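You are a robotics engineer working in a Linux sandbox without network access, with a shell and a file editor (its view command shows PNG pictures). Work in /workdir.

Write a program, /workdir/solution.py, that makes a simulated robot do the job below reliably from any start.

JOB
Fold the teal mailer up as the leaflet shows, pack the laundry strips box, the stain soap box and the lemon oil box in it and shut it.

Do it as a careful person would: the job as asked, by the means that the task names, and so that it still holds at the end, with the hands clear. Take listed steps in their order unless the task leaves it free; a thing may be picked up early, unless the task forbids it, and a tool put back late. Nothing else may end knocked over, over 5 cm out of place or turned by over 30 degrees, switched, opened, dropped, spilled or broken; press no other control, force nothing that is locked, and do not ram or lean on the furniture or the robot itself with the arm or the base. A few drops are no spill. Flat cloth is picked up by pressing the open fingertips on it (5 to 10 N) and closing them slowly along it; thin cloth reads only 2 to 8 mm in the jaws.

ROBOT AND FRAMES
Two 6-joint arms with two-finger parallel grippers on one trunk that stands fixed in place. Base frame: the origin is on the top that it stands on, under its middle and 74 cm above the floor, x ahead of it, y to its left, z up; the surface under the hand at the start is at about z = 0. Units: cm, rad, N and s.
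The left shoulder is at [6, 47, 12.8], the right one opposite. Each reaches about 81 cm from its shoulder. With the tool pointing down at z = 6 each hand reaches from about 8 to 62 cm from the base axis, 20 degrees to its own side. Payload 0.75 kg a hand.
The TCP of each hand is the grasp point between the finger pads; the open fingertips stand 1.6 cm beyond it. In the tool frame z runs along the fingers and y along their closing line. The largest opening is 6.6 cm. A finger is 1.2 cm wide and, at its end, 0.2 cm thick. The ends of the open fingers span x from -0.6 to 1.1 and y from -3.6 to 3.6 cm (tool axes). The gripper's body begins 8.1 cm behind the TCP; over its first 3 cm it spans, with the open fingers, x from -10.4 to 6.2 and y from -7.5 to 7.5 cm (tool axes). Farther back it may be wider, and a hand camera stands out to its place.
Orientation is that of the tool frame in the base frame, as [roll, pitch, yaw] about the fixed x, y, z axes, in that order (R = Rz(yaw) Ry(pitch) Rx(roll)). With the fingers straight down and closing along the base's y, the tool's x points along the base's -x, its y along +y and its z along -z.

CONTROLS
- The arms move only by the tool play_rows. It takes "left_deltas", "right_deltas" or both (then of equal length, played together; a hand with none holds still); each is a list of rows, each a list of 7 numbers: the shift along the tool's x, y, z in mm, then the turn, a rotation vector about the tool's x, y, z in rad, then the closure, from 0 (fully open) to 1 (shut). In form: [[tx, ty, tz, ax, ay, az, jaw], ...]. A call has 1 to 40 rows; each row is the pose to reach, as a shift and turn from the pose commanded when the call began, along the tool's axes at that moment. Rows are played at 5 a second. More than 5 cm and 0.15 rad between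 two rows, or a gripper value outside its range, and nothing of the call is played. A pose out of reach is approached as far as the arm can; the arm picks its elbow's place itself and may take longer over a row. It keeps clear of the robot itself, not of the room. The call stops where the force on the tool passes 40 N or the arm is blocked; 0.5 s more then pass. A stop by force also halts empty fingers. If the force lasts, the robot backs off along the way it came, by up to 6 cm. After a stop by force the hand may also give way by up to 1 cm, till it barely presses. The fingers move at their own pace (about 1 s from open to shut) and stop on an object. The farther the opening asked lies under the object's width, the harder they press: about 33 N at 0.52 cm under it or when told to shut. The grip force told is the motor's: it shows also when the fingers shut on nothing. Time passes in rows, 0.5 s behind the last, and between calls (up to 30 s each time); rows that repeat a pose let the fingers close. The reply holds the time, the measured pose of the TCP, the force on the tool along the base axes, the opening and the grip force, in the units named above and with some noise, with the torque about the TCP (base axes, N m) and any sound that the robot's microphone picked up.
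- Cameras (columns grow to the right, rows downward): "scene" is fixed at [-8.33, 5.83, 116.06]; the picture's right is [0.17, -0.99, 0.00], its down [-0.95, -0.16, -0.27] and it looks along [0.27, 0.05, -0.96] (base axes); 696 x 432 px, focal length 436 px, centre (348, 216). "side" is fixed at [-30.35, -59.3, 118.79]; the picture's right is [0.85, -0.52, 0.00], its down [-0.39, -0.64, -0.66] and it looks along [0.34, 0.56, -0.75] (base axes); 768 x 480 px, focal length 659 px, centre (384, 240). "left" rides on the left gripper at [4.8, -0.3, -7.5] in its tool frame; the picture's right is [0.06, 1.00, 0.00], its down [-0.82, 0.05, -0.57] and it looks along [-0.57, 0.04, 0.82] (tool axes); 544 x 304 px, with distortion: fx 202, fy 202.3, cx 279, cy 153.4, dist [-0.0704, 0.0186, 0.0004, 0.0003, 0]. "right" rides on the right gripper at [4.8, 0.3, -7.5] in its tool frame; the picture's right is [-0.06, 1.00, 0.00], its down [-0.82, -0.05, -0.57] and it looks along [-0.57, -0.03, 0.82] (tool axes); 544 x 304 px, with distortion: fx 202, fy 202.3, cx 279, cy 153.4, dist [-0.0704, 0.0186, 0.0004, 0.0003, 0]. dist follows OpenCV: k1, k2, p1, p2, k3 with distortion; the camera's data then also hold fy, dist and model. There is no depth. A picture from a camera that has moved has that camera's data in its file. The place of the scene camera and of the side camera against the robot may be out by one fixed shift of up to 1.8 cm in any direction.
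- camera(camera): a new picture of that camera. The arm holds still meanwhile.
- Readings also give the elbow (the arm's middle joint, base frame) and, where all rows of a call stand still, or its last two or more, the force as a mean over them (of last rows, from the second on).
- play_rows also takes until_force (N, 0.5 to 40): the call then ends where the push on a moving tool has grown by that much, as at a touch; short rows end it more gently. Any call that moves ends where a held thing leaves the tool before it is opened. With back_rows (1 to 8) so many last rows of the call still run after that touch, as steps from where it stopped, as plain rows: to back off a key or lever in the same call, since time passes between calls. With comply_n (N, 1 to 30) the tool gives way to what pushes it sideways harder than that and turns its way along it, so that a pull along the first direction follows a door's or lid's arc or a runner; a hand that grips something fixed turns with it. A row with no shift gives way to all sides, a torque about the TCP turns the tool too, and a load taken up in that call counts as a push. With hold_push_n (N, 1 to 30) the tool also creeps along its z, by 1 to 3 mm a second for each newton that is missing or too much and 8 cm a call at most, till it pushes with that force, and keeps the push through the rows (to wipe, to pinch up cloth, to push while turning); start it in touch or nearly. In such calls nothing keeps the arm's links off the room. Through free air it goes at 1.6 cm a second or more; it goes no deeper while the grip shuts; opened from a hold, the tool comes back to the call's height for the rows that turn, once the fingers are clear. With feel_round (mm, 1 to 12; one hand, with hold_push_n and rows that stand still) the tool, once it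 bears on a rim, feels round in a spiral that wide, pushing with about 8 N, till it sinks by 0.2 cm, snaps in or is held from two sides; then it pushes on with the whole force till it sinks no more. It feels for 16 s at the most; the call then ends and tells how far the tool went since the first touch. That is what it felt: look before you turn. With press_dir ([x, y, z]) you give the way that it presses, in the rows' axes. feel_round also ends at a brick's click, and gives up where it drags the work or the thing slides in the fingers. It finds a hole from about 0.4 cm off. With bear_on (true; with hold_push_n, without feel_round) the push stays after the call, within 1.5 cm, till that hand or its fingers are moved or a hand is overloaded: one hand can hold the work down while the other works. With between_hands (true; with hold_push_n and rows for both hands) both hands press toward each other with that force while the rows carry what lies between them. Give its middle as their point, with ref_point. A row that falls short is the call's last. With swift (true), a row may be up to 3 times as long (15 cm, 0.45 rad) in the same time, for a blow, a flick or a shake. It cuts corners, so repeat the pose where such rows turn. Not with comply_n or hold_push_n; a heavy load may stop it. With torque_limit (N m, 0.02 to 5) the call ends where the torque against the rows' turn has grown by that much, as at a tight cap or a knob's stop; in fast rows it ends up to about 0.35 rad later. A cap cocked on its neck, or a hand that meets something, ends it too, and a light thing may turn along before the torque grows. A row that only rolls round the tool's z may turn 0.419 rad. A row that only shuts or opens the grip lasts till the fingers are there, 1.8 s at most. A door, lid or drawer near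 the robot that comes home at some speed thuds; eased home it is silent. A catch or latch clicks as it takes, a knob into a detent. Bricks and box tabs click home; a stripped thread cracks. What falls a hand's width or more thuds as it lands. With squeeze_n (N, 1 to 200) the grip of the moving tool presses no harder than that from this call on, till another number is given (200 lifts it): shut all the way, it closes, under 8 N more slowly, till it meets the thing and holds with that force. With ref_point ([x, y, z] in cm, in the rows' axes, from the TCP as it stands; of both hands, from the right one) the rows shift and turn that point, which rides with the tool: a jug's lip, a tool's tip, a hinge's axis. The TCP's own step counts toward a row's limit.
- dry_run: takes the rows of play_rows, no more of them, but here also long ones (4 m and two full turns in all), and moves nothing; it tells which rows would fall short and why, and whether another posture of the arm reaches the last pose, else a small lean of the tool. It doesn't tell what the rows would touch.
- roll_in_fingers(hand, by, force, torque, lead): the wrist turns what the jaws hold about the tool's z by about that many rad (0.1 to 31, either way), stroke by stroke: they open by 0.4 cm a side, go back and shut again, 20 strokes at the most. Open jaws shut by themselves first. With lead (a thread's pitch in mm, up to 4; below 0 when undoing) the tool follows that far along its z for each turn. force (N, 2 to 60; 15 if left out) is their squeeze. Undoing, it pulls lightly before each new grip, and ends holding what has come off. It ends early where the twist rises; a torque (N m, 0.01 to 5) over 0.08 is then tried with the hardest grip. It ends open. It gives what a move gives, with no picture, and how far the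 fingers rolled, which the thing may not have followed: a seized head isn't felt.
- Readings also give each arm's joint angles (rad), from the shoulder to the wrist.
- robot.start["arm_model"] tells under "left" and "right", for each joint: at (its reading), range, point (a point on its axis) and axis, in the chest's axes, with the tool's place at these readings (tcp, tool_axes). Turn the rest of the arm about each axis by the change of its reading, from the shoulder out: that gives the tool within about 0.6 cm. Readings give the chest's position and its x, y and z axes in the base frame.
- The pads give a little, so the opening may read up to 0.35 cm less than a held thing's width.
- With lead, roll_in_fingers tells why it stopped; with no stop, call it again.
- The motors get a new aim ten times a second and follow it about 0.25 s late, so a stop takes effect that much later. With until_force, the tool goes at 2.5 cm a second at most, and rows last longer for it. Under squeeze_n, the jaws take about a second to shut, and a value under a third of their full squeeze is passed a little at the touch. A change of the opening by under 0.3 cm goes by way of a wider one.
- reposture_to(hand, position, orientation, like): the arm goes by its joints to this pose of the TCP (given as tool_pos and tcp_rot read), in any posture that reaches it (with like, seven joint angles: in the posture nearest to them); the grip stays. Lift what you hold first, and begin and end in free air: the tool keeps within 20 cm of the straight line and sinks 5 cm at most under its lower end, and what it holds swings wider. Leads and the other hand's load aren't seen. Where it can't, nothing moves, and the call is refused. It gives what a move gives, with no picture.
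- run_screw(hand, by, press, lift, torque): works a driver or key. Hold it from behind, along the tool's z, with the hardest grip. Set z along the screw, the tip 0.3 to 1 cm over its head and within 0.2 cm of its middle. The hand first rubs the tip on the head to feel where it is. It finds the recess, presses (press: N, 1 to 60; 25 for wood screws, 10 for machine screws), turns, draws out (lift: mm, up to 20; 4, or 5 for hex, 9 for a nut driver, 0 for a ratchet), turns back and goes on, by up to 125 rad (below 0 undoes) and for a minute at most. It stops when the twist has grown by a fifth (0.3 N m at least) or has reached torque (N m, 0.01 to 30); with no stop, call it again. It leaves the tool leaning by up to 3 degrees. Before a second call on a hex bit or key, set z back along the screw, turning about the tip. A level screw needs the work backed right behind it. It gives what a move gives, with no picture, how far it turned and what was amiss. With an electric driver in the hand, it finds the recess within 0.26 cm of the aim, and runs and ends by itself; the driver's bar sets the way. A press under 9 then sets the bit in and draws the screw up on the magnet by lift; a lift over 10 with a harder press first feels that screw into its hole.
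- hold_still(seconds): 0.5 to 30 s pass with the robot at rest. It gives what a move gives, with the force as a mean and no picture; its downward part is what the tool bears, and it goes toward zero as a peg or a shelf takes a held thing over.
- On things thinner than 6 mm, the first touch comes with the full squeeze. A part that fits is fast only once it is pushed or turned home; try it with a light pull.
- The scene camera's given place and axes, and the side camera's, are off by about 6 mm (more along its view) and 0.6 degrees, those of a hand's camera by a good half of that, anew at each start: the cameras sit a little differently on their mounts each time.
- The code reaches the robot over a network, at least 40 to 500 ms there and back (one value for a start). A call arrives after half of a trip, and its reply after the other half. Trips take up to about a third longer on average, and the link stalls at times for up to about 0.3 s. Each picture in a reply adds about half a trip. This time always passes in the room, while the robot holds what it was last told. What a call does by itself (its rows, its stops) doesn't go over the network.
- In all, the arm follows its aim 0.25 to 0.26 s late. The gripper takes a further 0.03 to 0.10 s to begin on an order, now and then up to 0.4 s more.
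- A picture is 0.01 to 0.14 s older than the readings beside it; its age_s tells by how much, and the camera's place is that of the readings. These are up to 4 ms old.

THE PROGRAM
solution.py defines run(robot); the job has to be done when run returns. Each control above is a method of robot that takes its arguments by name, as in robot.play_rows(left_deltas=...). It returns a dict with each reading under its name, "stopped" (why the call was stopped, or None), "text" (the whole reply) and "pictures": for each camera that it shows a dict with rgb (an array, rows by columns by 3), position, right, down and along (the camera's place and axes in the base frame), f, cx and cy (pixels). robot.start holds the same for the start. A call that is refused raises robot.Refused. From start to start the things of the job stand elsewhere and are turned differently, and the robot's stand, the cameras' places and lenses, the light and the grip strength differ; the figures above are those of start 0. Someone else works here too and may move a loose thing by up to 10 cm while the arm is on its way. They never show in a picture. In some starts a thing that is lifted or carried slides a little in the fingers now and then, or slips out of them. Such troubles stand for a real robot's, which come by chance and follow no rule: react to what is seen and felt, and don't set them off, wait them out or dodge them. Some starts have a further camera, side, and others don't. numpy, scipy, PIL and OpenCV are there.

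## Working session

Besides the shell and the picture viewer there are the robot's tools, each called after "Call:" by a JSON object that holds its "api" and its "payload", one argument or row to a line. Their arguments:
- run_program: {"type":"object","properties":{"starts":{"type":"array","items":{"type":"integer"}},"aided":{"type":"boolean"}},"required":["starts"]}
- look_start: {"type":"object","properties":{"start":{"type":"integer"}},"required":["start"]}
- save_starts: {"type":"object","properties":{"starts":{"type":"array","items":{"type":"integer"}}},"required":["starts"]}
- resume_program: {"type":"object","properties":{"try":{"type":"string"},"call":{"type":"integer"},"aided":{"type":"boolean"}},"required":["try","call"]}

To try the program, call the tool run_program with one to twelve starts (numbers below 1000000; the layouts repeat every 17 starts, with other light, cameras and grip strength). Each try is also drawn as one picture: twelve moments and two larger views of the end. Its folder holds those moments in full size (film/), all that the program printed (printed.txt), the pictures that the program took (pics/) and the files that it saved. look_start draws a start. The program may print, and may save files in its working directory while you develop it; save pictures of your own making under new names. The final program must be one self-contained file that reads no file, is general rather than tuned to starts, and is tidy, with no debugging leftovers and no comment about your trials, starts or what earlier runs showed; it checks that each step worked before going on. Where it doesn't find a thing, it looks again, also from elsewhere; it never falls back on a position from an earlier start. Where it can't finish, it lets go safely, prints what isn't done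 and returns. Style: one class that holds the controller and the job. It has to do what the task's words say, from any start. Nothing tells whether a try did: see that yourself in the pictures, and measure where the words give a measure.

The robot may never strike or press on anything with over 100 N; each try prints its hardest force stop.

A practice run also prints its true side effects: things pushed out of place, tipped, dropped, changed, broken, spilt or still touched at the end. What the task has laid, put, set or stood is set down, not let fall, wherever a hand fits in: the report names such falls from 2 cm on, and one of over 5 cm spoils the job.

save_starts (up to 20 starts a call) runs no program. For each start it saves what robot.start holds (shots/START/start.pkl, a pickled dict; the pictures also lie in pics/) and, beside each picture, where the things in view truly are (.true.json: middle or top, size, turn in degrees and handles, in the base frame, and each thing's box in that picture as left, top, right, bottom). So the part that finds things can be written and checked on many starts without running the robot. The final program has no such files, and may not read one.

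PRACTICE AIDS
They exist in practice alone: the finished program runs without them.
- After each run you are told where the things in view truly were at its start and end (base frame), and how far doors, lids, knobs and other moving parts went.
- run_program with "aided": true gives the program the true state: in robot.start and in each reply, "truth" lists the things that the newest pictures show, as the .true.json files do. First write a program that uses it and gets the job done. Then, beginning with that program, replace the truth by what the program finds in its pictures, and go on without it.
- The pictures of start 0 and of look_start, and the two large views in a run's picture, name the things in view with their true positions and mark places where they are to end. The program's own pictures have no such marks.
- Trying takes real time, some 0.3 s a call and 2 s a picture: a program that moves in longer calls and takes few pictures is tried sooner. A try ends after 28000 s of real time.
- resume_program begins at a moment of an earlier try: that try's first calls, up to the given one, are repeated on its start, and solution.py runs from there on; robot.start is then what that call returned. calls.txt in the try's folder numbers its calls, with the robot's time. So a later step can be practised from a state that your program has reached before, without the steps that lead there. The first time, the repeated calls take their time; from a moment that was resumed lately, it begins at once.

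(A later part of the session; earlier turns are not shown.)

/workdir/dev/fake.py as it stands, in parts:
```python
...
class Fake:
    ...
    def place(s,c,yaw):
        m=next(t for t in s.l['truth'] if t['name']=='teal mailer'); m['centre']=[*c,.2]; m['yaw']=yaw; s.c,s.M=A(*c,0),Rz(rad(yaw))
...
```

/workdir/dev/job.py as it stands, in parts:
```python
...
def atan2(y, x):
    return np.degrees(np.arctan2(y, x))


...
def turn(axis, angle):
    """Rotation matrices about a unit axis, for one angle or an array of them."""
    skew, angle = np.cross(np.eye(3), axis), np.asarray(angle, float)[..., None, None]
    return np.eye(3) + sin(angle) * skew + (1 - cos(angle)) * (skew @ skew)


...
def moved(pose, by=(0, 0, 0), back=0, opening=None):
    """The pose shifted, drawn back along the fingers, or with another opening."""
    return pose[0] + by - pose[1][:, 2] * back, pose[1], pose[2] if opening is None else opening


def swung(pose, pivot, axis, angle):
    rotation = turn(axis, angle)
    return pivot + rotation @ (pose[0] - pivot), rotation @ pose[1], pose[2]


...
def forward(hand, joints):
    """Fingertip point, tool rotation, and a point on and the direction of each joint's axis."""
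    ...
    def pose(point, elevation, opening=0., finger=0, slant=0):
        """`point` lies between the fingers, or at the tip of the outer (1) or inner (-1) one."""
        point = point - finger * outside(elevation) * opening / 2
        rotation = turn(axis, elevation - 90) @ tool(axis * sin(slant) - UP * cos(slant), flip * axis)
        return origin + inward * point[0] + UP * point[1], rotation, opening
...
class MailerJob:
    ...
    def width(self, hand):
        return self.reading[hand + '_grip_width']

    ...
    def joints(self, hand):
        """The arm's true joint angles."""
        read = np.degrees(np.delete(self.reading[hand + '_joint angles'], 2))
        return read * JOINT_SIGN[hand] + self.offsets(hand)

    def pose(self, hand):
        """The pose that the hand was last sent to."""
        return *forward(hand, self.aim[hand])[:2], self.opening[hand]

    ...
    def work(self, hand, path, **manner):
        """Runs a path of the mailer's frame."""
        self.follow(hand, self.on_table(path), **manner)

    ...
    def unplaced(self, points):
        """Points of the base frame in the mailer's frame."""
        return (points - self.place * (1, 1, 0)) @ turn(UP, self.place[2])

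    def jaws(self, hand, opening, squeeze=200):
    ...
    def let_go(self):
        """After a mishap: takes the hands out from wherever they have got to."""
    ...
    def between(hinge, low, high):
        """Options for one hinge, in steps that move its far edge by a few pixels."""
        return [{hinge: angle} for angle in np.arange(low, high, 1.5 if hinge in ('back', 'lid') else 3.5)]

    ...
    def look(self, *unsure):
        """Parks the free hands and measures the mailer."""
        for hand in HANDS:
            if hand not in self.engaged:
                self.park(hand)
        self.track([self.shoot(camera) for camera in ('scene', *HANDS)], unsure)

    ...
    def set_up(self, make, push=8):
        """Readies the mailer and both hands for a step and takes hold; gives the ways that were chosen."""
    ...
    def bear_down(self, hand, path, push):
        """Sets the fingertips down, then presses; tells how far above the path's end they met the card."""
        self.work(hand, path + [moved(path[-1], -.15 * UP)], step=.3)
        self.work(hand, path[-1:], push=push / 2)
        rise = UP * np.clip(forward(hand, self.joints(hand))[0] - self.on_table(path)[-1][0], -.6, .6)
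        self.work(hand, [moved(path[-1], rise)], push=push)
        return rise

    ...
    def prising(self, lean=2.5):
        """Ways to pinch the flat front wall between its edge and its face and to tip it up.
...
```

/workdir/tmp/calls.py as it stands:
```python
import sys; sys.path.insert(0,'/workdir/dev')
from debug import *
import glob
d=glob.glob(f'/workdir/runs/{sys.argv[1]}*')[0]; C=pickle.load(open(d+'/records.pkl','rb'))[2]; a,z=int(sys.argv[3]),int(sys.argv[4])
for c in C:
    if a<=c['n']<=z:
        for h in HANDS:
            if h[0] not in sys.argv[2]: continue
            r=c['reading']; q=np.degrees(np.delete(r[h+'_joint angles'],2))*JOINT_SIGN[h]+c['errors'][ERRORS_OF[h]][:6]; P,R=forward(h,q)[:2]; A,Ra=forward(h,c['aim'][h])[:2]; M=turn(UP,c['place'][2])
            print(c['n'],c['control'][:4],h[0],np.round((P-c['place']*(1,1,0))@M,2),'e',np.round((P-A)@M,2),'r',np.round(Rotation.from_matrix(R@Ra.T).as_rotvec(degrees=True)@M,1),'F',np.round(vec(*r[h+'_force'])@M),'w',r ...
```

Call:
{"api": "resume_program", "payload": {
  "try": "059_start2",
  "call": 193,
  "aided": true
}}

```text
start 2: the program ran to its end; ended at 1056 s after 569 calls; force stops 0; side effects: none; picture: runs/061_start2/film.png
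truly, at the start (base frame, cm): teal mailer middle [10.8, 20.3, 0.2], turned -111.0 degrees; laundry strips box middle [27.7, -22.1, 1.7], turned -76.0 degrees; teal mailer inside top [11.2, 20.2, 0.3], turned -111.0 degrees; stain soap box middle [18.9, -24.3, 1.8], turned -76.0 degrees; lemon oil box middle [10.7, -26.4, 1.8], turned -76.0 degrees; teal mailer tuck flap middle [38.0, 9.8, 0.2], turned to -0.0 degrees (shut 90.0, open 0.0); teal mailer lid middle [29.2, 13.2, 0.2], turned to -0.0 degrees (shut 90.0, open 0.0); teal mailer right lid wing middle [25.0, 2.1, 0.2], turned to 0.0 degrees (shut 90.0, open 0.0); teal mailer left lid wing middle [33.6, 24.2, 0.2], turned to 0.0 degrees (shut 90.0, open 0.0); teal mailer back wall middle [20.1, 16.7, 0.2], turned to -0.0 degrees (shut 90.0, open 0.0); small black board middle [19.2, -24.3, 0.5], turned -76.0 degrees; teal mailer right back ear middle [15.3, 4.8, 0.2], turned to 0.0 degrees (shut 90.0, open 0.0); teal mailer left back ear middle [24.6, 28.8, 0.2], turned to 0.0 degrees (shut 90.0, open 0.0); teal mailer right outer wall middle [5.8, 7.4, 0.2], turned to 0.0 degrees (shut 90.0, open 0.0); teal mailer left outer wall middle [15.9, 33.3, 0.2], turned to 0.0 degrees (shut 90.0, open 0.0); teal mailer right wall top middle [4.4, 3.8, 0.2], turned to 0.0 degrees (shut 90.0, open 0.0)
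truly, at the end (base frame, cm): teal mailer middle [36.2, -0.5, 0.2], turned -120.0 degrees; laundry strips box middle [34.2, -5.5, 1.1], turned -28.0 degrees; teal mailer inside top [36.6, -0.7, 0.3], turned -120.0 degrees; stain soap box middle [39.3, 3.7, 1.2], turned -29.0 degrees; lemon oil box middle [36.7, -0.7, 1.2], turned -29.0 degrees; teal mailer right wall top middle [31.2, -9.2, 7.3], turned to 83.3 degrees (shut 90.0, open 0.0); teal mailer right front ear middle [28.0, -7.3, 3.8], turned to 89.5 degrees (shut 90.0, open 0.0); teal mailer right lid wing middle [31.8, -8.4, 4.4], turned to 94.2 degrees (shut 90.0, open 0.0); teal mailer right inner wall middle [31.4, -8.9, 3.8], turned to 96.0 degrees (shut 90.0, open 0.0); teal mailer right outer wall middle [31.1, -9.5, 3.7], turned to 89.6 degrees (shut 90.0, open 0.0); teal mailer lid middle [36.3, -0.6, 7.0], turned to 91.0 degrees (shut 90.0, open 0.0); teal mailer right back ear middle [34.2, -10.9, 3.5], turned to 89.6 degrees (shut 90.0, open 0.0); teal mailer front wall middle [30.5, 2.8, 3.7], turned to 85.7 degrees (shut 90.0, open 0.0); teal mailer tuck flap middle [30.9, 2.5, 3.6], turned to 88.5 degrees (shut 90.0, open 0.0); teal mailer left wall top middle [41.3, 8.1, 7.3], turned to 82.7 degrees (shut 90.0, open 0.0); teal mailer left front ear middle [38.0, 10.0, 3.8], turned to 89.5 degrees (shut 90.0, open 0.0)
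truly, parts that move: teal mailer tuck flap turns from 90 (shut) to 0 (open) degrees: -0 at the start, -0 to 135.3 on the way, 88.5 at the end; teal mailer lid turns from 90 (shut) to 0 (open) degrees: -0 at the start, -0 to 91.1 on the way, 91 at the end; teal mailer right lid wing turns from 90 (shut) to 0 (open) degrees: 0 at the start, 0 to 172 on the way, 94.2 at the end; teal mailer left lid wing turns from 90 (shut) to 0 (open) degrees: 0 at the start, 0 to 172 on the way, 94.5 at the end; teal mailer back wall turns from 90 (shut) to 0 (open) degrees: -0 at the start, -0 to 91.1 on the way, 90.6 at the end; teal mailer right back ear turns from 90 (shut) to 0 (open) degrees: 0 at the start, 0 to 146.5 on the way, 89.6 at the end; teal mailer left back ear turns from 90 (shut) to 0 (open) degrees: 0 at the start, 0 to 142.3 on the way, 89.6 at the end; teal mailer right outer wall turns from 90 (shut) to 0 (open) degrees: 0 at the start, 0 to 90.3 on the way, 89.6 at the end
```

```bash
cd /workdir; cut -c1-190 runs/061_start2/log.txt
```

```text
196 look 23.8,12.2,-92 off 0.3,-0.2,-0 
196 == 4 fold in the right back ear  cpu 0
196   plan stay c0.8 right#0/2 m1.8 r0.8 left#3/6 m3.7 r1.0
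204  glance 23.9,12.3,-91 off 0.2,-0.3,-1 
207    hold l [-7.   -6.26  4.25] [ 0.34 -0.03 -0.94] w 0.18 F [-1.  1.  3.]
223 look 23.9,12.3,-91 off 0.4,-0.2,-1 eRB=85/84 wL=7/0
223 == 5 fold in the right front ear  cpu 2
223   plan [ 23.5  12.5 -60. ] c1.0 right#0/2 m1.4 r1.4 left#0/6 m3.7 r1.4
228  glance 23.9,12.3,-91 off 0.4,-0.2,-1 B=40/39 wL=7/0
231    hold r [ 2.5  -6.26  4.25] [-0.34 -0.03 -0.94] w 0.2 F [-1. -4.  0.]
241 look 23.6,12.5,-60 off 0.3,-0.3,-1 
241    slid [ 23.95  12.33 -91.09] -> [ 23.56  12.47 -60.13]
241   plan stay c1.0 right#0/2 m1.4 r1.4 left#3/6 m3.7 r1.2
248  glance 23.5,12.6,-60 off 0.4,-0.4,-1 
251    hold l [-7.   -7.25  4.16] [ 0.34  0.2  -0.92] w 0.18 F [1. 4. 9.]
267 look 23.6,12.5,-60 off 0.3,-0.3,-1 eRF=88/87
267 == 6 fold in the left back ear  cpu 6
267   plan [ 41.  -5. -75.] c1.0 left#0/2 m1.8 r1.0 right#3/6 m3.7 r1.6
272  glance 23.6,12.6,-60 off 0.3,-0.4,-1 
275    hold r [ 2.5  -6.26  4.25] [-0.34 -0.03 -0.94] w 0.15 F [-4. -6.  0.]
285 look 40.9,-5.0,-75 off 0.1,-0.5,-0 
285    slid [ 23.61  12.5  -60.28] -> [ 40.95  -5.02 -74.66]
285   plan stay c1.0 left#0/2 m1.8 r1.0 right#0/6 m3.7 r1.6
292  glance 41.0,-5.0,-74 off 0.0,-0.5,-1 
295    hold r [ 7.   -6.26  4.25] [-0.34 -0.03 -0.94] w 0.2 F [-4. -2.  6.]
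311 look 41.2,-5.2,-75 off 0.1,-0.4,-1 eLB=83/81
311 == 7 fold in the left front ear  cpu 10
311   plan stay c1.0 left#0/2 m1.4 r1.4 right#0/6 m3.7 r1.6
318  glance 41.2,-5.1,-75 off 0.1,-0.5,-1 
321    hold r [ 7.   -7.25  4.16] [-0.34  0.2  -0.92] w 0.19 F [4. 2. 4.]
337 look 41.3,-5.2,-76 off 0.0,-0.3,-0 eLF=84/82
337 == 8 fold the right side wall  cpu 13
337   plan [ 41.  -5. -60.] c0.9 right#0/1 m0.9 r0.9 left#0/4 m1.0 r0.9
342  glance 41.3,-5.2,-75 off 0.0,-0.3,-1 
345    hold r [ 2.5  -6.26  4.25] [-0.34 -0.03 -0.94] w 0.19 F [-4. -3. -0.]
354 look 41.0,-5.2,-60 off 0.1,-0.3,-1 
354    slid [ 41.26  -5.21 -75.57] -> [ 41.05  -5.22 -60.26]
354   plan stay c0.8 right#0/1 m0.9 r0.9 left#0/4 m1.0 r0.8
361  glance 41.0,-5.1,-60 off 0.1,-0.4,-1 
364    hold l [-10.1    3.62   4.78] [-0.   0.6 -0.8] w 0.16 F [0. 0. 9.]
367  glance 41.2,-5.0,-59 off -0.0,-0.4,-0 B=81/81 eLB=82/88
375   heard click, click
393 look 40.8,-5.1,-60 off 0.0,-0.5,-1 B=89/88 Ro=89/90 Rt=45/81 Ri=65/98 eRB=82/90 eLB=82/82
393   CHEAT Rt 45->81
393   CHEAT Ri 65->98
393 == 9 fold the left side wall  cpu 20
393   plan [ 41.  -5. -90.] c0.9 left#0/1 m0.9 r0.9 right#5/6 m2.1 r2.1
398  glance 40.7,-5.2,-60 off 0.1,-0.4,-1 
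401    hold r [ 9.95 -1.3   4.2 ] [ 0.    0.42 -0.91] w 0.86 F [-2. -1.  0.]
411 look 41.0,-5.0,-90 off -0.1,-0.4,-1 
411    slid [ 40.75  -5.07 -59.8 ] -> [ 40.96  -5.03 -89.63]
411   plan stay c0.8 left#0/1 m0.8 r0.8 right#0/6 m1.8 r1.7
418  glance 40.9,-4.9,-90 off 0.0,-0.5,-1 
421    hold r [ 9.95 -1.3   4.2 ] [ 0.    0.42 -0.91] w 0.83 F [-1. -1.  8.]
424  glance 40.9,-4.9,-90 off -0.0,-0.4,-1 
432   heard click, click
447 look 41.1,-4.9,-89 off -0.0,-0.3,-2 Tk=7/0 Lo=87/90 Lt=77/82 Li=-0/98 eLF=85/90 eLB=86/90
447   CHEAT Li -0->98
447 == 10 pack the laundry strips box  cpu 26
450   plan stay c1.0 right#0/4 m1.3 r1.3
453   box laundry strips right [ 27.84 -21.68 104.     2.5 ] 0.83 off [  -0.14   -0.42 -180.      0.  ]
461  glance 41.0,-4.7,-89 off 0.1,-0.5,-2 
468  glance 41.0,-4.7,-90 off 0.1,-0.5,-1 Lid=-4/2 Rt=75/82
469   box laundry strips right [41.69 -9.75  1.    1.9 ] 0.84 off [ 0.01 -0.55  0.   -0.  ]
474 look 41.1,-4.9,-89 off 0.0,-0.3,-2 Tk=7/0 Rt=72/82 Lt=75/82
474   CHEAT Rt 72->82
474 == 11 pack the stain soap box  cpu 28
477   plan stay c1.0 right#0/4 m1.5 r1.5
480   box stain soap right [ 18.92 -24.08 104.     2.6 ] 0.91 off [  -0.02   -0.22 -180.      0.  ]
483 Starting the step afresh: the box is not square in the fingers
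491 look 41.1,-4.8,-90 off -0.0,-0.4,-1 Tk=7/0 Lt=74/82
494   plan stay c1.0 right#0/4 m1.7 r1.7
497   box stain soap right [ 25.84 -22.72 105.     2.6 ] 0.93 off [  -0.14   -0.38 -180.      0.  ]
505  glance 41.0,-4.9,-89 off 0.1,-0.3,-2 Tk=6/0 Lt=74/82
505   CHEAT Lt 74->82
512  glance 41.0,-4.8,-89 off 0.1,-0.4,-2 
513   box stain soap right [41.35  0.25  2.    2.  ] 0.73 off [ 0.25 -0.45 -1.    0.  ]
518 look 41.1,-4.9,-89 off -0.0,-0.3,-2 Tk=6/0
518 == 12 pack the lemon oil box  cpu 31
521   plan stay c1.0 right#0/4 m1.6 r1.6
524   box lemon oil right [ 10.8  -26.24 103.5    2.6 ] 0.93 off [  -0.1    -0.16 -179.5     0.  ]
532  glance 41.0,-4.7,-89 off 0.1,-0.5,-2 Rt=76/82
539  glance 41.0,-4.7,-90 off 0.1,-0.5,-1 Rt=75/82
540   box lemon oil right [41.39 -4.58  0.    2.  ] 0.85 off [ 0.21 -0.42  1.    0.  ]
545 look 41.1,-4.8,-90 off -0.0,-0.4,-1 Rt=72/82 Lo=81/90
545   CHEAT Rt 72->82
545   CHEAT Lo 81->90
545 == 13 fold the tuck flap  cpu 33
545   plan [ 41.  -5. -75.] c1.0 right#0/4 m1.1 r1.1 left#10/12 m1.4 r1.4
550  glance 41.0,-4.8,-90 off 0.1,-0.4,-1 
553    hold r [ 9.95 -1.3   4.2 ] [ 0.    0.42 -0.91] w 0.86 F [-0.  2.  5.]
562 look 41.2,-5.1,-75 off -0.1,-0.3,-1 
562    slid [ 41.12  -4.85 -89.52] -> [ 41.19  -5.05 -75.02]
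562   plan stay c0.9 right#0/4 m1.1 r0.9 left#7/12 m1.4 r1.4
571  glance 41.4,-4.7,-75 off -0.3,-0.7,-1 
574    hold l [-9.95  0.5   4.2 ] [ 0.    0.71 -0.71] w 0.85 F [-1. -1. 10.]
593 look 41.2,-4.8,-75 off -0.1,-0.4,-1 Tk=70/70 Rt=71/82
593   CHEAT Rt 71->82
593 == 14 fold the right wing  cpu 36
593   plan [  41.   -5. -105.] c1.0 right#0/1 m1.2 r1.2 left#2/6 m1.2 r1.2
598  glance 41.1,-4.9,-75 off 0.0,-0.3,-1 eRF=83/90
601    hold r [ 9.95 -1.3   4.2 ] [ 0.    0.42 -0.91] w 0.85 F [-2. -4. -1.]
611 look 40.7,-4.7,-105 off 0.1,-0.5,-0 Lt=75/82
611    slid [ 41.22  -4.82 -75.28] -> [  40.69   -4.73 -104.75]
611   plan stay c1.0 right#0/1 m1.2 r1.2 left#1/6 m1.4 r1.4
619  glance 40.7,-4.7,-105 off 0.1,-0.5,-0 Lt=75/82
622    hold l [-9.95  0.5   4.2 ] [ 0.    0.71 -0.71] w 0.85 F [-5.  5. 12.]
639 look 40.6,-4.4,-108 off 0.1,-0.4,0 Rt=73/83 Ri=90/96 wR=13/16 Lt=68/82
639   CHEAT Rt 73->83
639   CHEAT Lt 68->82
639   plan stay c1.0 right#0/1 m1.2 r1.2 left#0/6 m1.4 r1.4
649  glance 40.7,-4.3,-108 off -0.0,-0.5,-0 
652    hold l [-9.95 -1.3   4.2 ] [ 0.    0.42 -0.91] w 0.83 F [-1.  2.  9.]
671 look 41.0,-4.5,-108 off 0.0,-0.3,-0 Ri=89/96 wR=96/95
671 == 15 fold the left wing  cpu 42
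671   plan [ 38.5   0.  -90. ] c1.0 left#0/1 m1.2 r1.0 right#4/6 m1.2 r1.2
678  glance 41.0,-4.4,-108 off 0.0,-0.4,-0 Ri=89/96 Lt=76/82
681    hold r [9.95 0.5  4.2 ] [ 0.    0.71 -0.71] w 0.83 F [-2.  0.  5.]
694 look 38.6,-0.2,-90 off -0.0,-0.3,-1 Rt=76/83 Ri=89/96 Lt=73/82
694   CHEAT Lt 73->82
694    slid [  40.99   -4.46 -107.56] -> [ 38.64  -0.19 -90.13]
694   plan stay c0.9 left#0/1 m1.2 r0.9 right#4/6 m1.3 r1.3
703  glance 38.5,-0.0,-90 off 0.1,-0.5,-1 Rt=75/83 Ri=89/96
706    hold r [9.95 0.5  4.2 ] [ 0.    0.71 -0.71] w 0.83 F [-3. -2. 12.]
723 look 38.8,0.1,-90 off -0.0,-0.1,-1 Rt=70/83 Ri=88/96 Lo=83/90 Lt=75/83 wL=94/95
723   CHEAT Rt 70->83
723   CHEAT Ri 88->96
723 == 16 shut the lid  cpu 45
723   plan [  36.    0. -120.] c1.0 right#0/8 m2.8 r1.1
731  glance 38.7,0.1,-90 off 0.1,-0.1,-1 Lo=83/90 Lt=75/83
734    hold r [9.95 0.5  4.2 ] [ 0.    0.71 -0.71] w 0.86 F [-2. -4.  1.]
745 look 35.9,0.0,-120 off 0.1,-0.3,-0 Lt=74/83
745   CHEAT Lt 74->83
745    slid [ 38.81   0.13 -90.14] -> [  35.87    0.03 -119.87]
745   plan stay c1.0 right#0/8 m2.8 r1.1
751  glance 36.0,-0.0,-120 off 0.0,-0.3,0 
762 look 36.3,-0.1,-120 off -0.1,-0.4,-0 Lid=92/91 Tk=88/88 Li=91/97
762 The mailer is folded, packed and shut.
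762 cpu 50
```

View /workdir/runs/061_start2/film.png

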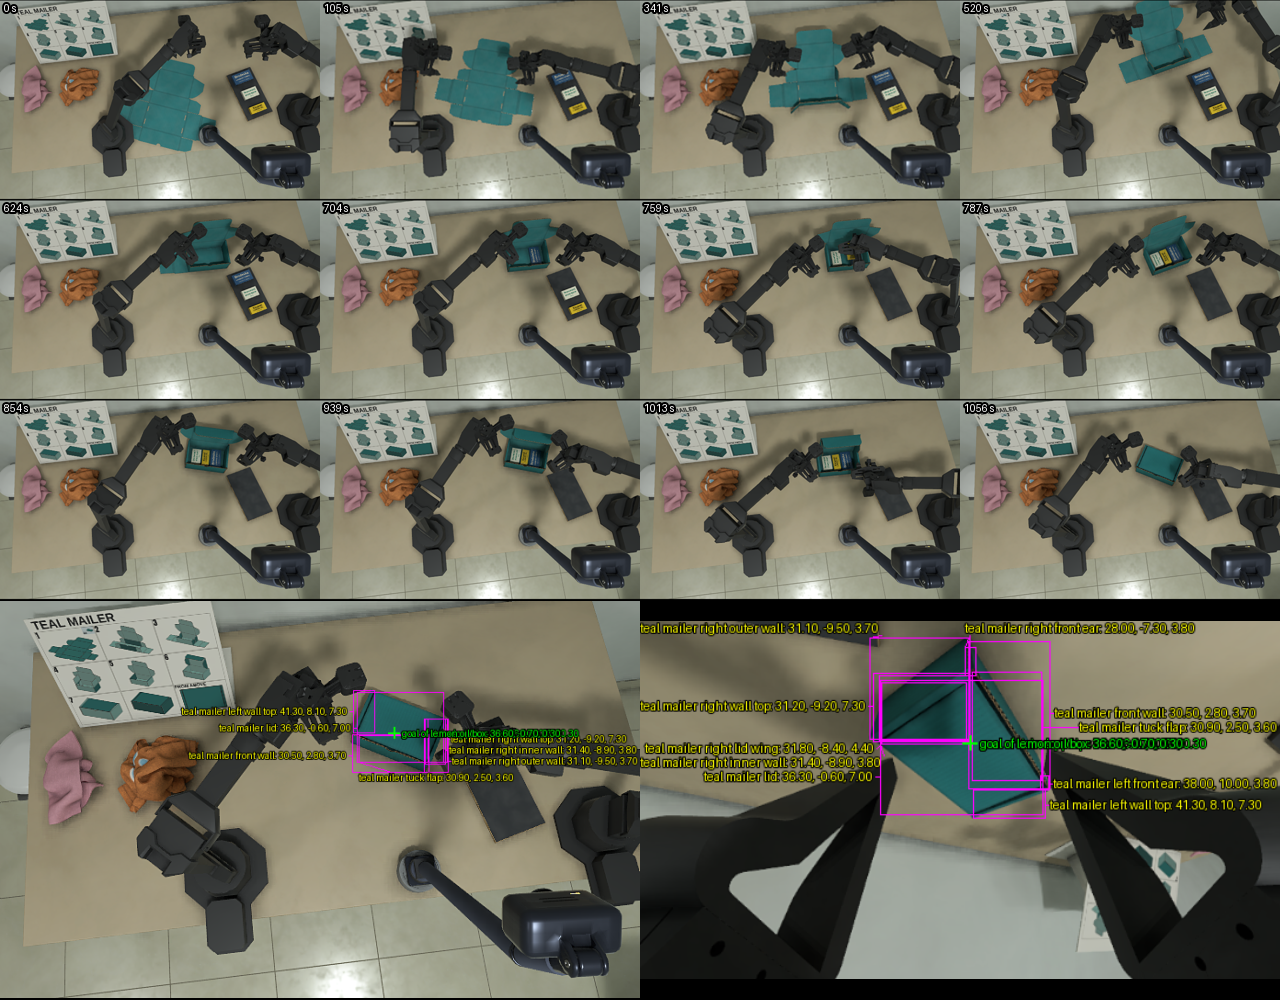

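```bash
cd /workdir; grep -n "def " dev/ops.py | head -40; python tmp/calls.py 059_start3 l 70 130 | cut -c1-150 | head -60
```

```text
2:def dirv(a): return A(-np.cos(rad(a)),np.sin(rad(a)))
3:def nout(a): return A(-np.sin(rad(a)),-np.cos(rad(a)))
6:    def __init__(s,b,h,origin,e,slant=0,cam=None):
10:    def pose(s,Q,E,w=None,finger=0):
14:def ang(b,n): return b.ang[n]
15:def enter(b,pl,H,th,Lp=6.9,depth=2.8):
20:def swept(b,h,pts):
22:def hold(b,s,u,v,avoid,f=10):
37:def leave(b,h,d=9):
39:def ear(b,s,k,th,top=150,r=4.2,hh=3.2,e00=0):
50:def carry(b,h,c,yaw,th,u=0,r=4.6):
55:def edge(b,h,H,d,Lp,slant=0,t0=2.6,top=55,cl=1.3,f=12):
66:def chain(o,T,r,t=None):
69:def sidewall(b,s,r=4.0):
81:def holdat(b,h,P,R,f=10):
83:def backwall(b,tops=(140,152,162,170,176)):
86:    def at(a):
93:def frontwall(b,tops=(140,155,165,174)):
102:def flatten(b,h='left',tops=(130,145,158,168,177),r=4.8,u=0,slant=20):
110:def holdF(b,h,u,a,slant=20,f=8,r=4.3):
113:    def free(a1=92):
116:def holdear(b,s,a=91,f=6,lean=35):
118:    def at(a):
124:def roll(b,s,r=4.0,v=-0.5,slant=25,cams=('side',)):
136:def crease(b,s,v=-0.5,slant=25):
138:    def under(t):
145:def raise_(b,s,v=-0.5,slant=20):
151:def roll2(b,s,v=-1,slant=20,d2=4.0,cams=('side',)):
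162:def slanted(p,sl,side):
165:def roll3(b,s,v=-1.3,slant=25,cams=('side',)):
167:    def st(o,T,r1,d2):
177:    def __init__(x,b,h,s,f): x.b,x.h,x.s,x.f=b,h,s,f; x.P,x.R=b.aim[h]; x.o=b.W(s*10.4,0,0); x.ax=b.M[:,1]*s
178:    def tilt(x,a): T=rv(x.ax*rad(a)); x.b.to(x.h,x.o+T@(x.P-x.o),T@x.R,F=A(0,0,-x.f),turn=0.04)
179:    def move(x,c,yaw):
181:    def __call__(x): b,h=x.b,x.h; b.to(h,x.P,x.R); b.jaws(h,3); b.to(h,x.P-x.R[:,2]*8); b.park(h)
182:def roll4(b,s,held,v=-1.3,slant=25,cams=('side',),tilt=12,o0=24):
187:    def st(T):
196:def holdwall(b,s,to=None,v=-1.3,slant=25,f=6,z=3.8):
204:    def __init__(x,b): x.b=b
205:    def pose(x,L,P,z,xx,w=None):
71 repo l [  3.   -10.5    9.25] e [ 0.    0.1  -0.05] r [ 0.1 -0.  -0.4] F [1. 0. 2.] w 6.61 g 0.0  
75 play l [  3.02 -10.5    1.08] e [ 0.02  0.1  -0.02] r [ 0.3  0.  -0.2] F [ 1. -0.  2.] w 6.61 g 0.0  
76 play l [  3.01 -10.53   0.14] e [ 0.01  0.07 -0.01] r [ 0.4  0.1 -0.3] F [0. 0. 3.] w 6.61 g 0.1  
77 play l [  2.88 -10.61   0.13] e [-0.12 -0.01 -0.17] r [ 0.2  0.4 -0.1] F [3. 2. 0.] w 6.61 g 0.0  
78 play l [  2.77 -10.62   0.09] e [-0.23 -0.02 -0.05] r [-0.1  0.4 -0.2] F [-3. -3. 20.] w 6.56 g 0.0  
79 play l [  2.84 -10.43   0.09] e [-0.16  0.17 -0.04] r [ 0.2  0.1 -0.2] F [-3. -2. 19.] w 5.94 g 13.3  
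80 play l [ 2.86 -9.04  2.54] e [-0.14  0.04 -0.62] r [0.5 0.4 0. ] F [-2. -3.  1.] w 4.97 g 0.0  
81 play l [  2.99 -10.08   2.06] e [-0.01  0.03 -0.04] r [-0.3 -0.2  0.1] F [ 2.  2. -1.] w 4.97 g 0.0  
82 play l [  2.99 -10.01   2.08] e [-0.01  0.1  -0.02] r [-0.  -0.2  0.1] F [ 1.  3. -1.] w 6.58 g 0.1  
83 repo l [  2.92 -10.07   2.05] e [-0.07 -0.05 -0.03] r [-0.1  0.1 -0. ] F [ 2.  2. -2.] w 6.58 g 0.1  
84 play l [ 2.92 -6.49  9.72] e [-0.03 -0.17  0.04] r [ 0.1  0.2 -0.2] F [ 1.  1. -2.] w 6.58 g 0.1  
85 repo l [-13.92   0.38  19.23] e [ 0.05  0.04 -0.04] r [ 0.2 -0.   0.2] F [-1.  3.  1.] w 6.58 g 0.0  
86 repo l [-13.96   0.34  19.17] e [ 0.01  0.   -0.1 ] r [ 0.1 -0.1  0.2] F [-0.  1.  1.] w 6.58 g 0.0  
90 repo l [  3.01 -10.56   9.27] e [ 0.01  0.04 -0.03] r [0.2 0.1 0. ] F [ 1. -0.  2.] w 6.58 g 0.1  
94 play l [  3.04 -10.61   1.09] e [ 0.04 -0.01 -0.01] r [ 0.   0.1 -0.5] F [ 2. -0.  2.] w 6.58 g 0.0  
95 play l [  3.02 -10.58   0.08] e [ 0.02  0.02 -0.07] r [-0.1  0.1 -0.4] F [1. 0. 3.] w 6.58 g 0.0  
96 play l [  2.91 -10.64   0.08] e [-0.09 -0.04 -0.22] r [-0.2  0.4 -0.2] F [ 3.  1. -1.] w 6.58 g 0.0  
97 play l [  2.92 -10.68   0.11] e [-0.08 -0.08  0.04] r [-0.1  0.   0. ] F [ 0.  0. 19.] w 6.55 g 0.0  
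98 play l [  2.92 -10.87   0.07] e [-0.08 -0.27 -0.01] r [-0.1  0.1 -0.4] F [-1. -3. 24.] w 5.78 g 12.7  
99 play l [ 2.88 -8.99  2.64] e [-0.12  0.1  -0.56] r [0.4 0.  0.1] F [-2. -3.  0.] w 5.01 g 0.1  
100 play l [  3.01 -10.04   2.14] e [0.01 0.08 0.04] r [ 0.1 -0.2  0.2] F [2. 3. 0.] w 5.01 g 0.1  
101 play l [  2.96 -10.02   2.07] e [-0.04  0.11 -0.03] r [ 0.3 -0.1  0.2] F [ 2.  3. -1.] w 6.63 g 0.1  
102 repo l [  2.93 -10.     2.06] e [-0.03  0.02 -0.01] r [ 0.1  0.1 -0.1] F [ 2.  2. -1.] w 6.63 g 0.2  
103 play l [ 2.88 -6.38  9.81] e [-0.06  0.04  0.1 ] r [-0.  -0.1 -0.2] F [ 0. -0. -2.] w 6.63 g 0.2  
104 repo l [-13.91   0.29  19.17] e [ 0.05 -0.   -0.1 ] r [-0.2 -0.1  0.1] F [-1.  3.  1.] w 6.63 g 0.1  
105 repo l [-13.91   0.29  19.17] e [ 0.05 -0.   -0.1 ] r [-0.2 -0.1  0.1] F [-1.  3.  1.] w 6.63 g 0.1  
109 repo l [  2.98 -10.5    9.29] e [-0.02  0.1  -0.01] r [-0.1  0.1 -0.2] F [1. 1. 2.] w 6.63 g 0.0  
113 play l [  2.92 -10.51   1.19] e [-0.08  0.09  0.09] r [ 0.1  0.1 -0. ] F [ 2. -0.  0.] w 6.63 g 0.0  
114 play l [  3.   -10.56   0.09] e [ 0.    0.04 -0.06] r [0.1 0.1 0.2] F [-2. -1.  8.] w 6.57 g 0.1  
115 play l [  3.03 -10.57   0.14] e [ 0.03  0.03 -0.16] r [0.2 0.  0.1] F [3. 2. 2.] w 6.61 g 0.1  
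116 play l [  2.99 -10.57   0.11] e [-0.01  0.03 -0.04] r [ 0.3 -0.1 -0. ] F [ 2. -1. 16.] w 6.6 g 0.1  
117 play l [  2.95 -10.52   0.07] e [-0.05  0.08 -0.07] r [ 0.4 -0.2 -0.2] F [ 1.  0. 15.] w 5.89 g 13.0  
118 play l [ 2.9  -9.01  2.61] e [-0.1   0.04 -0.58] r [0.2 0.1 0.2] F [-1. -3. -0.] w 4.96 g 0.1  
119 play l [ 3.04 -9.97  2.09] e [ 0.04  0.13 -0.03] r [-0.  -0.2  0.1] F [ 3.  2. -2.] w 4.96 g 0.1  
120 play l [ 2.98 -9.98  2.03] e [-0.02  0.12 -0.09] r [ 0.  -0.1  0.2] F [ 2.  2. -1.] w 6.57 g 0.1  
121 repo l [ 2.99 -9.94  1.98] e [ 0.01  0.04 -0.06] r [ 0.3 -0.2 -0. ] F [2. 1. 0.] w 6.57 g 0.1  
122 play l [ 2.8  -6.3   9.49] e [-0.16 -0.06 -0.12] r [-0.1  0.  -0.1] F [-0.  0. -3.] w 6.57 g 0.0  
123 repo l [-13.9    0.31  19.14] e [ 0.05  0.08 -0.13] r [-0.  -0.2 -0.1] F [1. 3. 0.] w 6.57 g 0.0  
124 repo l [-13.9    0.31  19.14] e [ 0.05  0.08 -0.13] r [-0.  -0.2 -0.1] F [-0.  3.  1.] w 6.57 g 0.1  
128 repo l [  3.03 -10.49   9.29] e [ 0.03  0.11 -0.01] r [ 0.2 -0.1 -0.2] F [-0.  0.  2.] w 6.57 g 0.1  
```

```bash
cd /workdir; cat > tmp/e1.py <<'EOF'
def T(tag,hand):
    t=b.T
    R=b.reading; P,Rm=forward(hand,b.joints(hand))[:2]; M=turn(UP,b.place[2]); y=(M.T@Rm)[:,1]; y=y*np.sign(y[1])
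    b.log(tag,'F',t['teal mailer front wall']['now'],'v %.2f'%b.unplaced(vec(*t['teal mailer']['centre']))[1],'tip',b.unplaced(P)[1:],'lean %.1f'%atan2(y[2],y[1]),'f',np.round(vec(*R[hand+'_force'])@M),'w',R[hand+'_grip_width'],'g',R[hand+'_gripper_force'])
    return t['teal mailer front wall']['now']
for lean,sq,push,plan in((2.5,14,13,[(1,2,3,4.5,6,9,12,15)]),(2.5,14,20,[(1,2,3,4.5,6,9,12,15)]),(2.5,14,13,[(1,2,3),(4.5,6),(9,),(12,),(15,),(18,),(21,24),(27,30),(33,36),(39,42),(45,48,51,54)]),(2.5,14,20,[(1,2,3),(4.5,6),(9,),(12,),(15,),(18,),(21,24),(27,30),(33,36),(39,42),(45,48,51,54)])):
    (hand,(_,near,down,arc),*_),=b.set_up(lambda: b.prising(lean)); b.log('--',lean,sq,push)
    b.work(hand,near,step=2); rise=b.bear_down(hand,down,push); T('down',hand)
    p=moved(down[0],rise); b.jaws(hand,5.0,squeeze=sq); T('shut',hand); w=b.width(hand)
    pivot=vec(0,p[0][1]+6.9-w/2-.2,MID)
    for aa in plan:
        b.work(hand,[moved(swung(p,pivot,U,-a),opening=5.0) for a in aa],push=push); f=T(f'a{aa[-1]}',hand)
        if f<.5: break
    b.work(hand,[moved(swung(p,pivot,U,-.4*aa[-1]),.2*UP,opening=5.0)]); b.jaws(hand,WIDE); b.let_go(); b.look(b.between('front',0,50))
    if b.angle['front']>8: break
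EOF
```

```text
(no output)
```

Call:
{"api": "resume_program", "payload": {
  "try": "059_start3",
  "call": 70,
  "aided": true
}}

```text
start 3: the program ran to its end; ended at 179 s after 32 calls; force stops 1, the hardest at 40 N; side effects: sample box front is still touched; picture: runs/062_start3/film.png
truly, at the start (base frame, cm): teal mailer middle [6.5, 22.9, 0.2], turned -78.0 degrees; laundry strips box middle [26.9, -7.0, 1.7], turned -23.0 degrees; teal mailer inside top [6.9, 23.0, 0.3], turned -78.0 degrees; stain soap box middle [23.4, -15.4, 1.8], turned -23.0 degrees; lemon oil box middle [20.1, -23.2, 1.8], turned -23.0 degrees; small black board middle [23.5, -15.1, 0.5], turned -23.0 degrees; teal mailer tuck flap middle [35.0, 28.9, 0.2], turned to -0.0 degrees (shut 90.0, open 0.0); teal mailer lid middle [25.8, 27.0, 0.2], turned to -0.0 degrees (shut 90.0, open 0.0); teal mailer left lid wing middle [23.4, 38.6, 0.2], turned to 0.0 degrees (shut 90.0, open 0.0); teal mailer right lid wing middle [28.3, 15.4, 0.2], turned to 0.0 degrees (shut 90.0, open 0.0); teal mailer back wall middle [16.2, 24.9, 0.2], turned to -0.0 degrees (shut 90.0, open 0.0); teal mailer right inner wall middle [10.9, 1.7, 0.2], turned to 0.0 degrees (shut 90.0, open 0.0); teal mailer right back ear middle [18.7, 12.3, 0.2], turned to 0.0 degrees (shut 90.0, open 0.0); teal mailer right wall top middle [10.2, 5.5, 0.2], turned to 0.0 degrees (shut 90.0, open 0.0); teal mailer left back ear middle [13.4, 37.5, 0.2], turned to 0.0 degrees (shut 90.0, open 0.0); teal mailer right outer wall middle [9.4, 9.3, 0.2], turned to 0.0 degrees (shut 90.0, open 0.0)
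truly, at the end (base frame, cm): teal mailer middle [26.1, 26.2, 0.2], turned -102.0 degrees; laundry strips box middle [27.0, -7.0, 1.7], turned -23.0 degrees; teal mailer inside top [26.5, 26.1, 0.3], turned -102.0 degrees; stain soap box middle [23.4, -15.4, 1.8], turned -23.0 degrees; lemon oil box middle [20.1, -23.2, 1.8], turned -23.0 degrees; teal mailer front wall middle [16.4, 28.2, 0.2], turned to -0.0 degrees (shut 90.0, open 0.0); teal mailer right front ear middle [13.8, 15.6, 0.2], turned to 0.3 degrees (shut 90.0, open 0.0); teal mailer right outer wall middle [23.2, 12.6, 0.2], turned to 0.0 degrees (shut 90.0, open 0.0); teal mailer left front ear middle [19.1, 40.8, 0.2], turned to 0.1 degrees (shut 90.0, open 0.0); teal mailer right wall top middle [22.4, 8.8, 0.2], turned to -0.0 degrees (shut 90.0, open 0.0); teal mailer left outer wall middle [29.0, 39.8, 0.2], turned to 0.0 degrees (shut 90.0, open 0.0); teal mailer back wall middle [35.8, 24.1, 0.2], turned to 0.0 degrees (shut 90.0, open 0.0); teal mailer right inner wall middle [21.6, 5.0, 0.2], turned to 0.0 degrees (shut 90.0, open 0.0); teal mailer right back ear middle [33.0, 11.5, 0.2], turned to 0.1 degrees (shut 90.0, open 0.0); teal mailer left wall top middle [29.8, 43.6, 0.2], turned to 0.0 degrees (shut 90.0, open 0.0); teal mailer left back ear middle [38.4, 36.7, 0.2], turned to 0.2 degrees (shut 90.0, open 0.0)
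truly, parts that move: teal mailer tuck flap turns from 90 (shut) to 0 (open) degrees: -0 at the start, -0 to -0 on the way, -0 at the end; teal mailer lid turns from 90 (shut) to 0 (open) degrees: -0 at the start, -0 to -0 on the way, -0 at the end; teal mailer left lid wing turns from 90 (shut) to 0 (open) degrees: 0 at the start, 0 to 0 on the way, 0 at the end; teal mailer right lid wing turns from 90 (shut) to 0 (open) degrees: 0 at the start, 0 to 0.2 on the way, 0.1 at the end; teal mailer back wall turns from 90 (shut) to 0 (open) degrees: -0 at the start, -0.1 to -0 on the way, 0 at the end; teal mailer right inner wall turns from 90 (shut) to 0 (open) degrees: 0 at the start, 0 to 0 on the way, 0 at the end; teal mailer right back ear turns from 90 (shut) to 0 (open) degrees: 0 at the start, 0 to 0.1 on the way, 0.1 at the end; teal mailer right wall top turns from 90 (shut) to 0 (open) degrees: 0 at the start, 0 to 0 on the way, -0 at the end
```

```bash
cd /workdir; cut -c1-150 runs/062_start3/log.txt
```

```text
73 look 25.9,26.0,-101 off 0.6,0.2,-1 
73   plan stay c0.6 left#5/8 m2.0 r1.0
77  glance 25.9,26.0,-101 off 0.6,0.2,-1 
77 -- 2.5 14 13
81 down F 0.0 v 0.54 tip [-10.58   0.09] lean 2.5 f [-1. -1. 17.] w 6.54 g 0.0
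82 shut F 0.0 v 0.44 tip [-10.45   0.09] lean 2.8 f [-2. -2. 19.] w 6.01 g 11.8
83 a15 F 0.0 v 0.23 tip [-10.56   0.84] lean -12.8 f [-3. -1.  1.] w 5.07 g 0.3
92 look 25.6,26.1,-101 off 0.6,0.1,-1 
92   plan stay c0.6 left#5/8 m2.0 r1.0
96  glance 25.6,26.1,-101 off 0.6,0.1,-1 
96 -- 2.5 14 20
100 down F 0.0 v 0.45 tip [-10.66   0.1 ] lean 2.5 f [-2. -2. 27.] w 6.58 g 0.0
101 shut F 0.0 v 0.35 tip [-10.62   0.07] lean 2.7 f [-1. -0. 24.] w 6.01 g 12.0
102   STOP play_rows stopped in row 8 (left hand): the force on the tool passed its limit at 40 N (the readings are from after the  []
102 Traceback (most recent call last):
  File "/workdir/dev/debug.py", line 114, in main
    if CFG.get('exp'): exec(open(CFG['exp']).read(),dict(globals(),b=b))
                       ~~~~^^^^^^^^^^^^^^^^^^^^^^^^^^^^^^^^^^^^^^^^^^^^^
  File "<string>", line 12, in <module>
  File "/workdir/dev/job.py", line 469, in work
    self.follow(hand, self.on_table(path), **manner)
    ~~~~~~~~~~~^^^^^^^^^^^^^^^^^^^^^^^^^^^^^^^^^^^^^
  File "/workdir/dev/debug.py", line 79, in follow
    super().follow(hand,path,push,*a,**k)
    ~~~~~~~~~~~~~~^^^^^^^^^^^^^^^^^^^^^^^
  File "/workdir/dev/job.py", line 462, in follow
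    raise InterruptedError(stopped)
InterruptedError: stopped in row 8 (left hand): the force on the tool passed its limit at 40 N (the readings are from after the stop); the commanded p

102 cpu 2
```

```bash
cd /workdir; cat > tmp/e1.py <<'EOF'
def T(tag,hand):
    t=b.T
    R=b.reading; P,Rm=forward(hand,b.joints(hand))[:2]; M=turn(UP,b.place[2]); y=(M.T@Rm)[:,1]; y=y*np.sign(y[1])
    b.log(tag,'F',t['teal mailer front wall']['now'],'v %.2f'%b.unplaced(vec(*t['teal mailer']['centre']))[1],'tip',b.unplaced(P)[1:],'err',b.unplaced(P)[1:]-b.unplaced(b.pose(hand)[0])[1:],'lean %.1f'%atan2(y[2],y[1]),'f',np.round(vec(*R[hand+'_force'])@M),'w',R[hand+'_grip_width'],'g',R[hand+'_gripper_force'])
    return t['teal mailer front wall']['now']
S=[(1.5,),(3,),(6,),(9,),(12,),(15,)]
L=S+[(18,),(21,24),(27,30),(33,36),(39,42),(45,48,51,54)]
for lean,sq,push,plan in((2.5,14,13,[(1,2,3)]),(2.5,14,13,[(1,2,3,4.5,6,9)]),(2.5,14,13,S),(2.5,20,13,S),(2.5,14,13,L),(2.5,14,9,L)):
  try:
    (hand,(_,near,down,arc),*_),=b.set_up(lambda: b.prising(lean)); b.log('--',lean,sq,push)
    b.work(hand,near,step=2); rise=b.bear_down(hand,down,push); T('down',hand)
    p=moved(down[0],rise); b.jaws(hand,5.0,squeeze=sq); T('shut',hand); w=b.width(hand)
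    pivot=vec(0,p[0][1]+6.9-w/2-.2,MID)
    for aa in plan:
        b.work(hand,[moved(swung(p,pivot,U,-a),opening=5.0) for a in aa],push=push); f=T(f'a{aa[-1]}',hand)
        if f<.5: break
    b.work(hand,[moved(swung(p,pivot,U,-.4*aa[-1]),.2*UP,opening=5.0)]); b.jaws(hand,WIDE)
  except InterruptedError as e: b.log(e)
  b.let_go(); b.look(b.between('front',0,50))
  if b.angle['front']>8: break
EOF
```

```text
(no output)
```

Call:
{"api": "resume_program", "payload": {
  "try": "059_start3",
  "call": 70,
  "aided": true
}}

```text
start 3: the program ran to its end; ended at 336 s after 127 calls; force stops 1, the hardest at 40 N; side effects: none; picture: runs/063_start3/film.png
truly, at the start (base frame, cm): teal mailer middle [6.5, 22.9, 0.2], turned -78.0 degrees; laundry strips box middle [26.9, -7.0, 1.7], turned -23.0 degrees; teal mailer inside top [6.9, 23.0, 0.3], turned -78.0 degrees; stain soap box middle [23.4, -15.4, 1.8], turned -23.0 degrees; lemon oil box middle [20.1, -23.2, 1.8], turned -23.0 degrees; small black board middle [23.5, -15.1, 0.5], turned -23.0 degrees; teal mailer tuck flap middle [35.0, 28.9, 0.2], turned to -0.0 degrees (shut 90.0, open 0.0); teal mailer lid middle [25.8, 27.0, 0.2], turned to -0.0 degrees (shut 90.0, open 0.0); teal mailer left lid wing middle [23.4, 38.6, 0.2], turned to 0.0 degrees (shut 90.0, open 0.0); teal mailer right lid wing middle [28.3, 15.4, 0.2], turned to 0.0 degrees (shut 90.0, open 0.0); teal mailer back wall middle [16.2, 24.9, 0.2], turned to -0.0 degrees (shut 90.0, open 0.0); teal mailer right inner wall middle [10.9, 1.7, 0.2], turned to 0.0 degrees (shut 90.0, open 0.0); teal mailer right back ear middle [18.7, 12.3, 0.2], turned to 0.0 degrees (shut 90.0, open 0.0); teal mailer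 right wall top middle [10.2, 5.5, 0.2], turned to 0.0 degrees (shut 90.0, open 0.0); teal mailer left back ear middle [13.4, 37.5, 0.2], turned to 0.0 degrees (shut 90.0, open 0.0); teal mailer right outer wall middle [9.4, 9.3, 0.2], turned to 0.0 degrees (shut 90.0, open 0.0)
truly, at the end (base frame, cm): teal mailer middle [26.4, 26.0, 0.2], turned -102.0 degrees; laundry strips box middle [27.0, -7.0, 1.7], turned -23.0 degrees; teal mailer inside top [26.8, 25.9, 0.3], turned -102.0 degrees; stain soap box middle [23.4, -15.4, 1.8], turned -23.0 degrees; lemon oil box middle [20.1, -23.2, 1.8], turned -23.0 degrees; teal mailer left outer wall middle [29.2, 39.6, 0.2], turned to 0.0 degrees (shut 90.0, open 0.0); teal mailer left wall top middle [30.0, 43.4, 0.2], turned to 0.0 degrees (shut 90.0, open 0.0); teal mailer left inner wall middle [30.7, 47.2, 0.2], turned to -0.0 degrees (shut 90.0, open 0.0); teal mailer left back ear middle [38.6, 36.7, 0.2], turned to 0.2 degrees (shut 90.0, open 0.0); teal mailer left front ear middle [19.4, 40.6, 0.2], turned to 0.2 degrees (shut 90.0, open 0.0); teal mailer right inner wall middle [22.1, 4.8, 0.2], turned to 0.0 degrees (shut 90.0, open 0.0); teal mailer right wall top middle [22.8, 8.6, 0.2], turned to -0.0 degrees (shut 90.0, open 0.0); teal mailer right back ear middle [33.4, 11.4, 0.2], turned to 0.1 degrees (shut 90.0, open 0.0); teal mailer right outer wall middle [23.6, 12.4, 0.2], turned to 0.0 degrees (shut 90.0, open 0.0); teal mailer back wall middle [36.2, 24.0, 0.2], turned to -0.0 degrees (shut 90.0, open 0.0); teal mailer front wall middle [16.7, 28.0, 0.2], turned to 0.0 degrees (shut 90.0, open 0.0)
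truly, parts that move: teal mailer tuck flap turns from 90 (shut) to 0 (open) degrees: -0 at the start, -0 to -0 on the way, -0 at the end; teal mailer lid turns from 90 (shut) to 0 (open) degrees: -0 at the start, -0 to -0 on the way, -0 at the end; teal mailer left lid wing turns from 90 (shut) to 0 (open) degrees: 0 at the start, 0 to 0 on the way, 0 at the end; teal mailer right lid wing turns from 90 (shut) to 0 (open) degrees: 0 at the start, 0 to 0.2 on the way, 0.1 at the end; teal mailer back wall turns from 90 (shut) to 0 (open) degrees: -0 at the start, -0 to 0.1 on the way, -0 at the end; teal mailer right inner wall turns from 90 (shut) to 0 (open) degrees: 0 at the start, 0 to 0 on the way, 0 at the end; teal mailer right back ear turns from 90 (shut) to 0 (open) degrees: 0 at the start, 0 to 0.2 on the way, 0.1 at the end; teal mailer right wall top turns from 90 (shut) to 0 (open) degrees: 0 at the start, 0 to 0 on the way, -0 at the end
```

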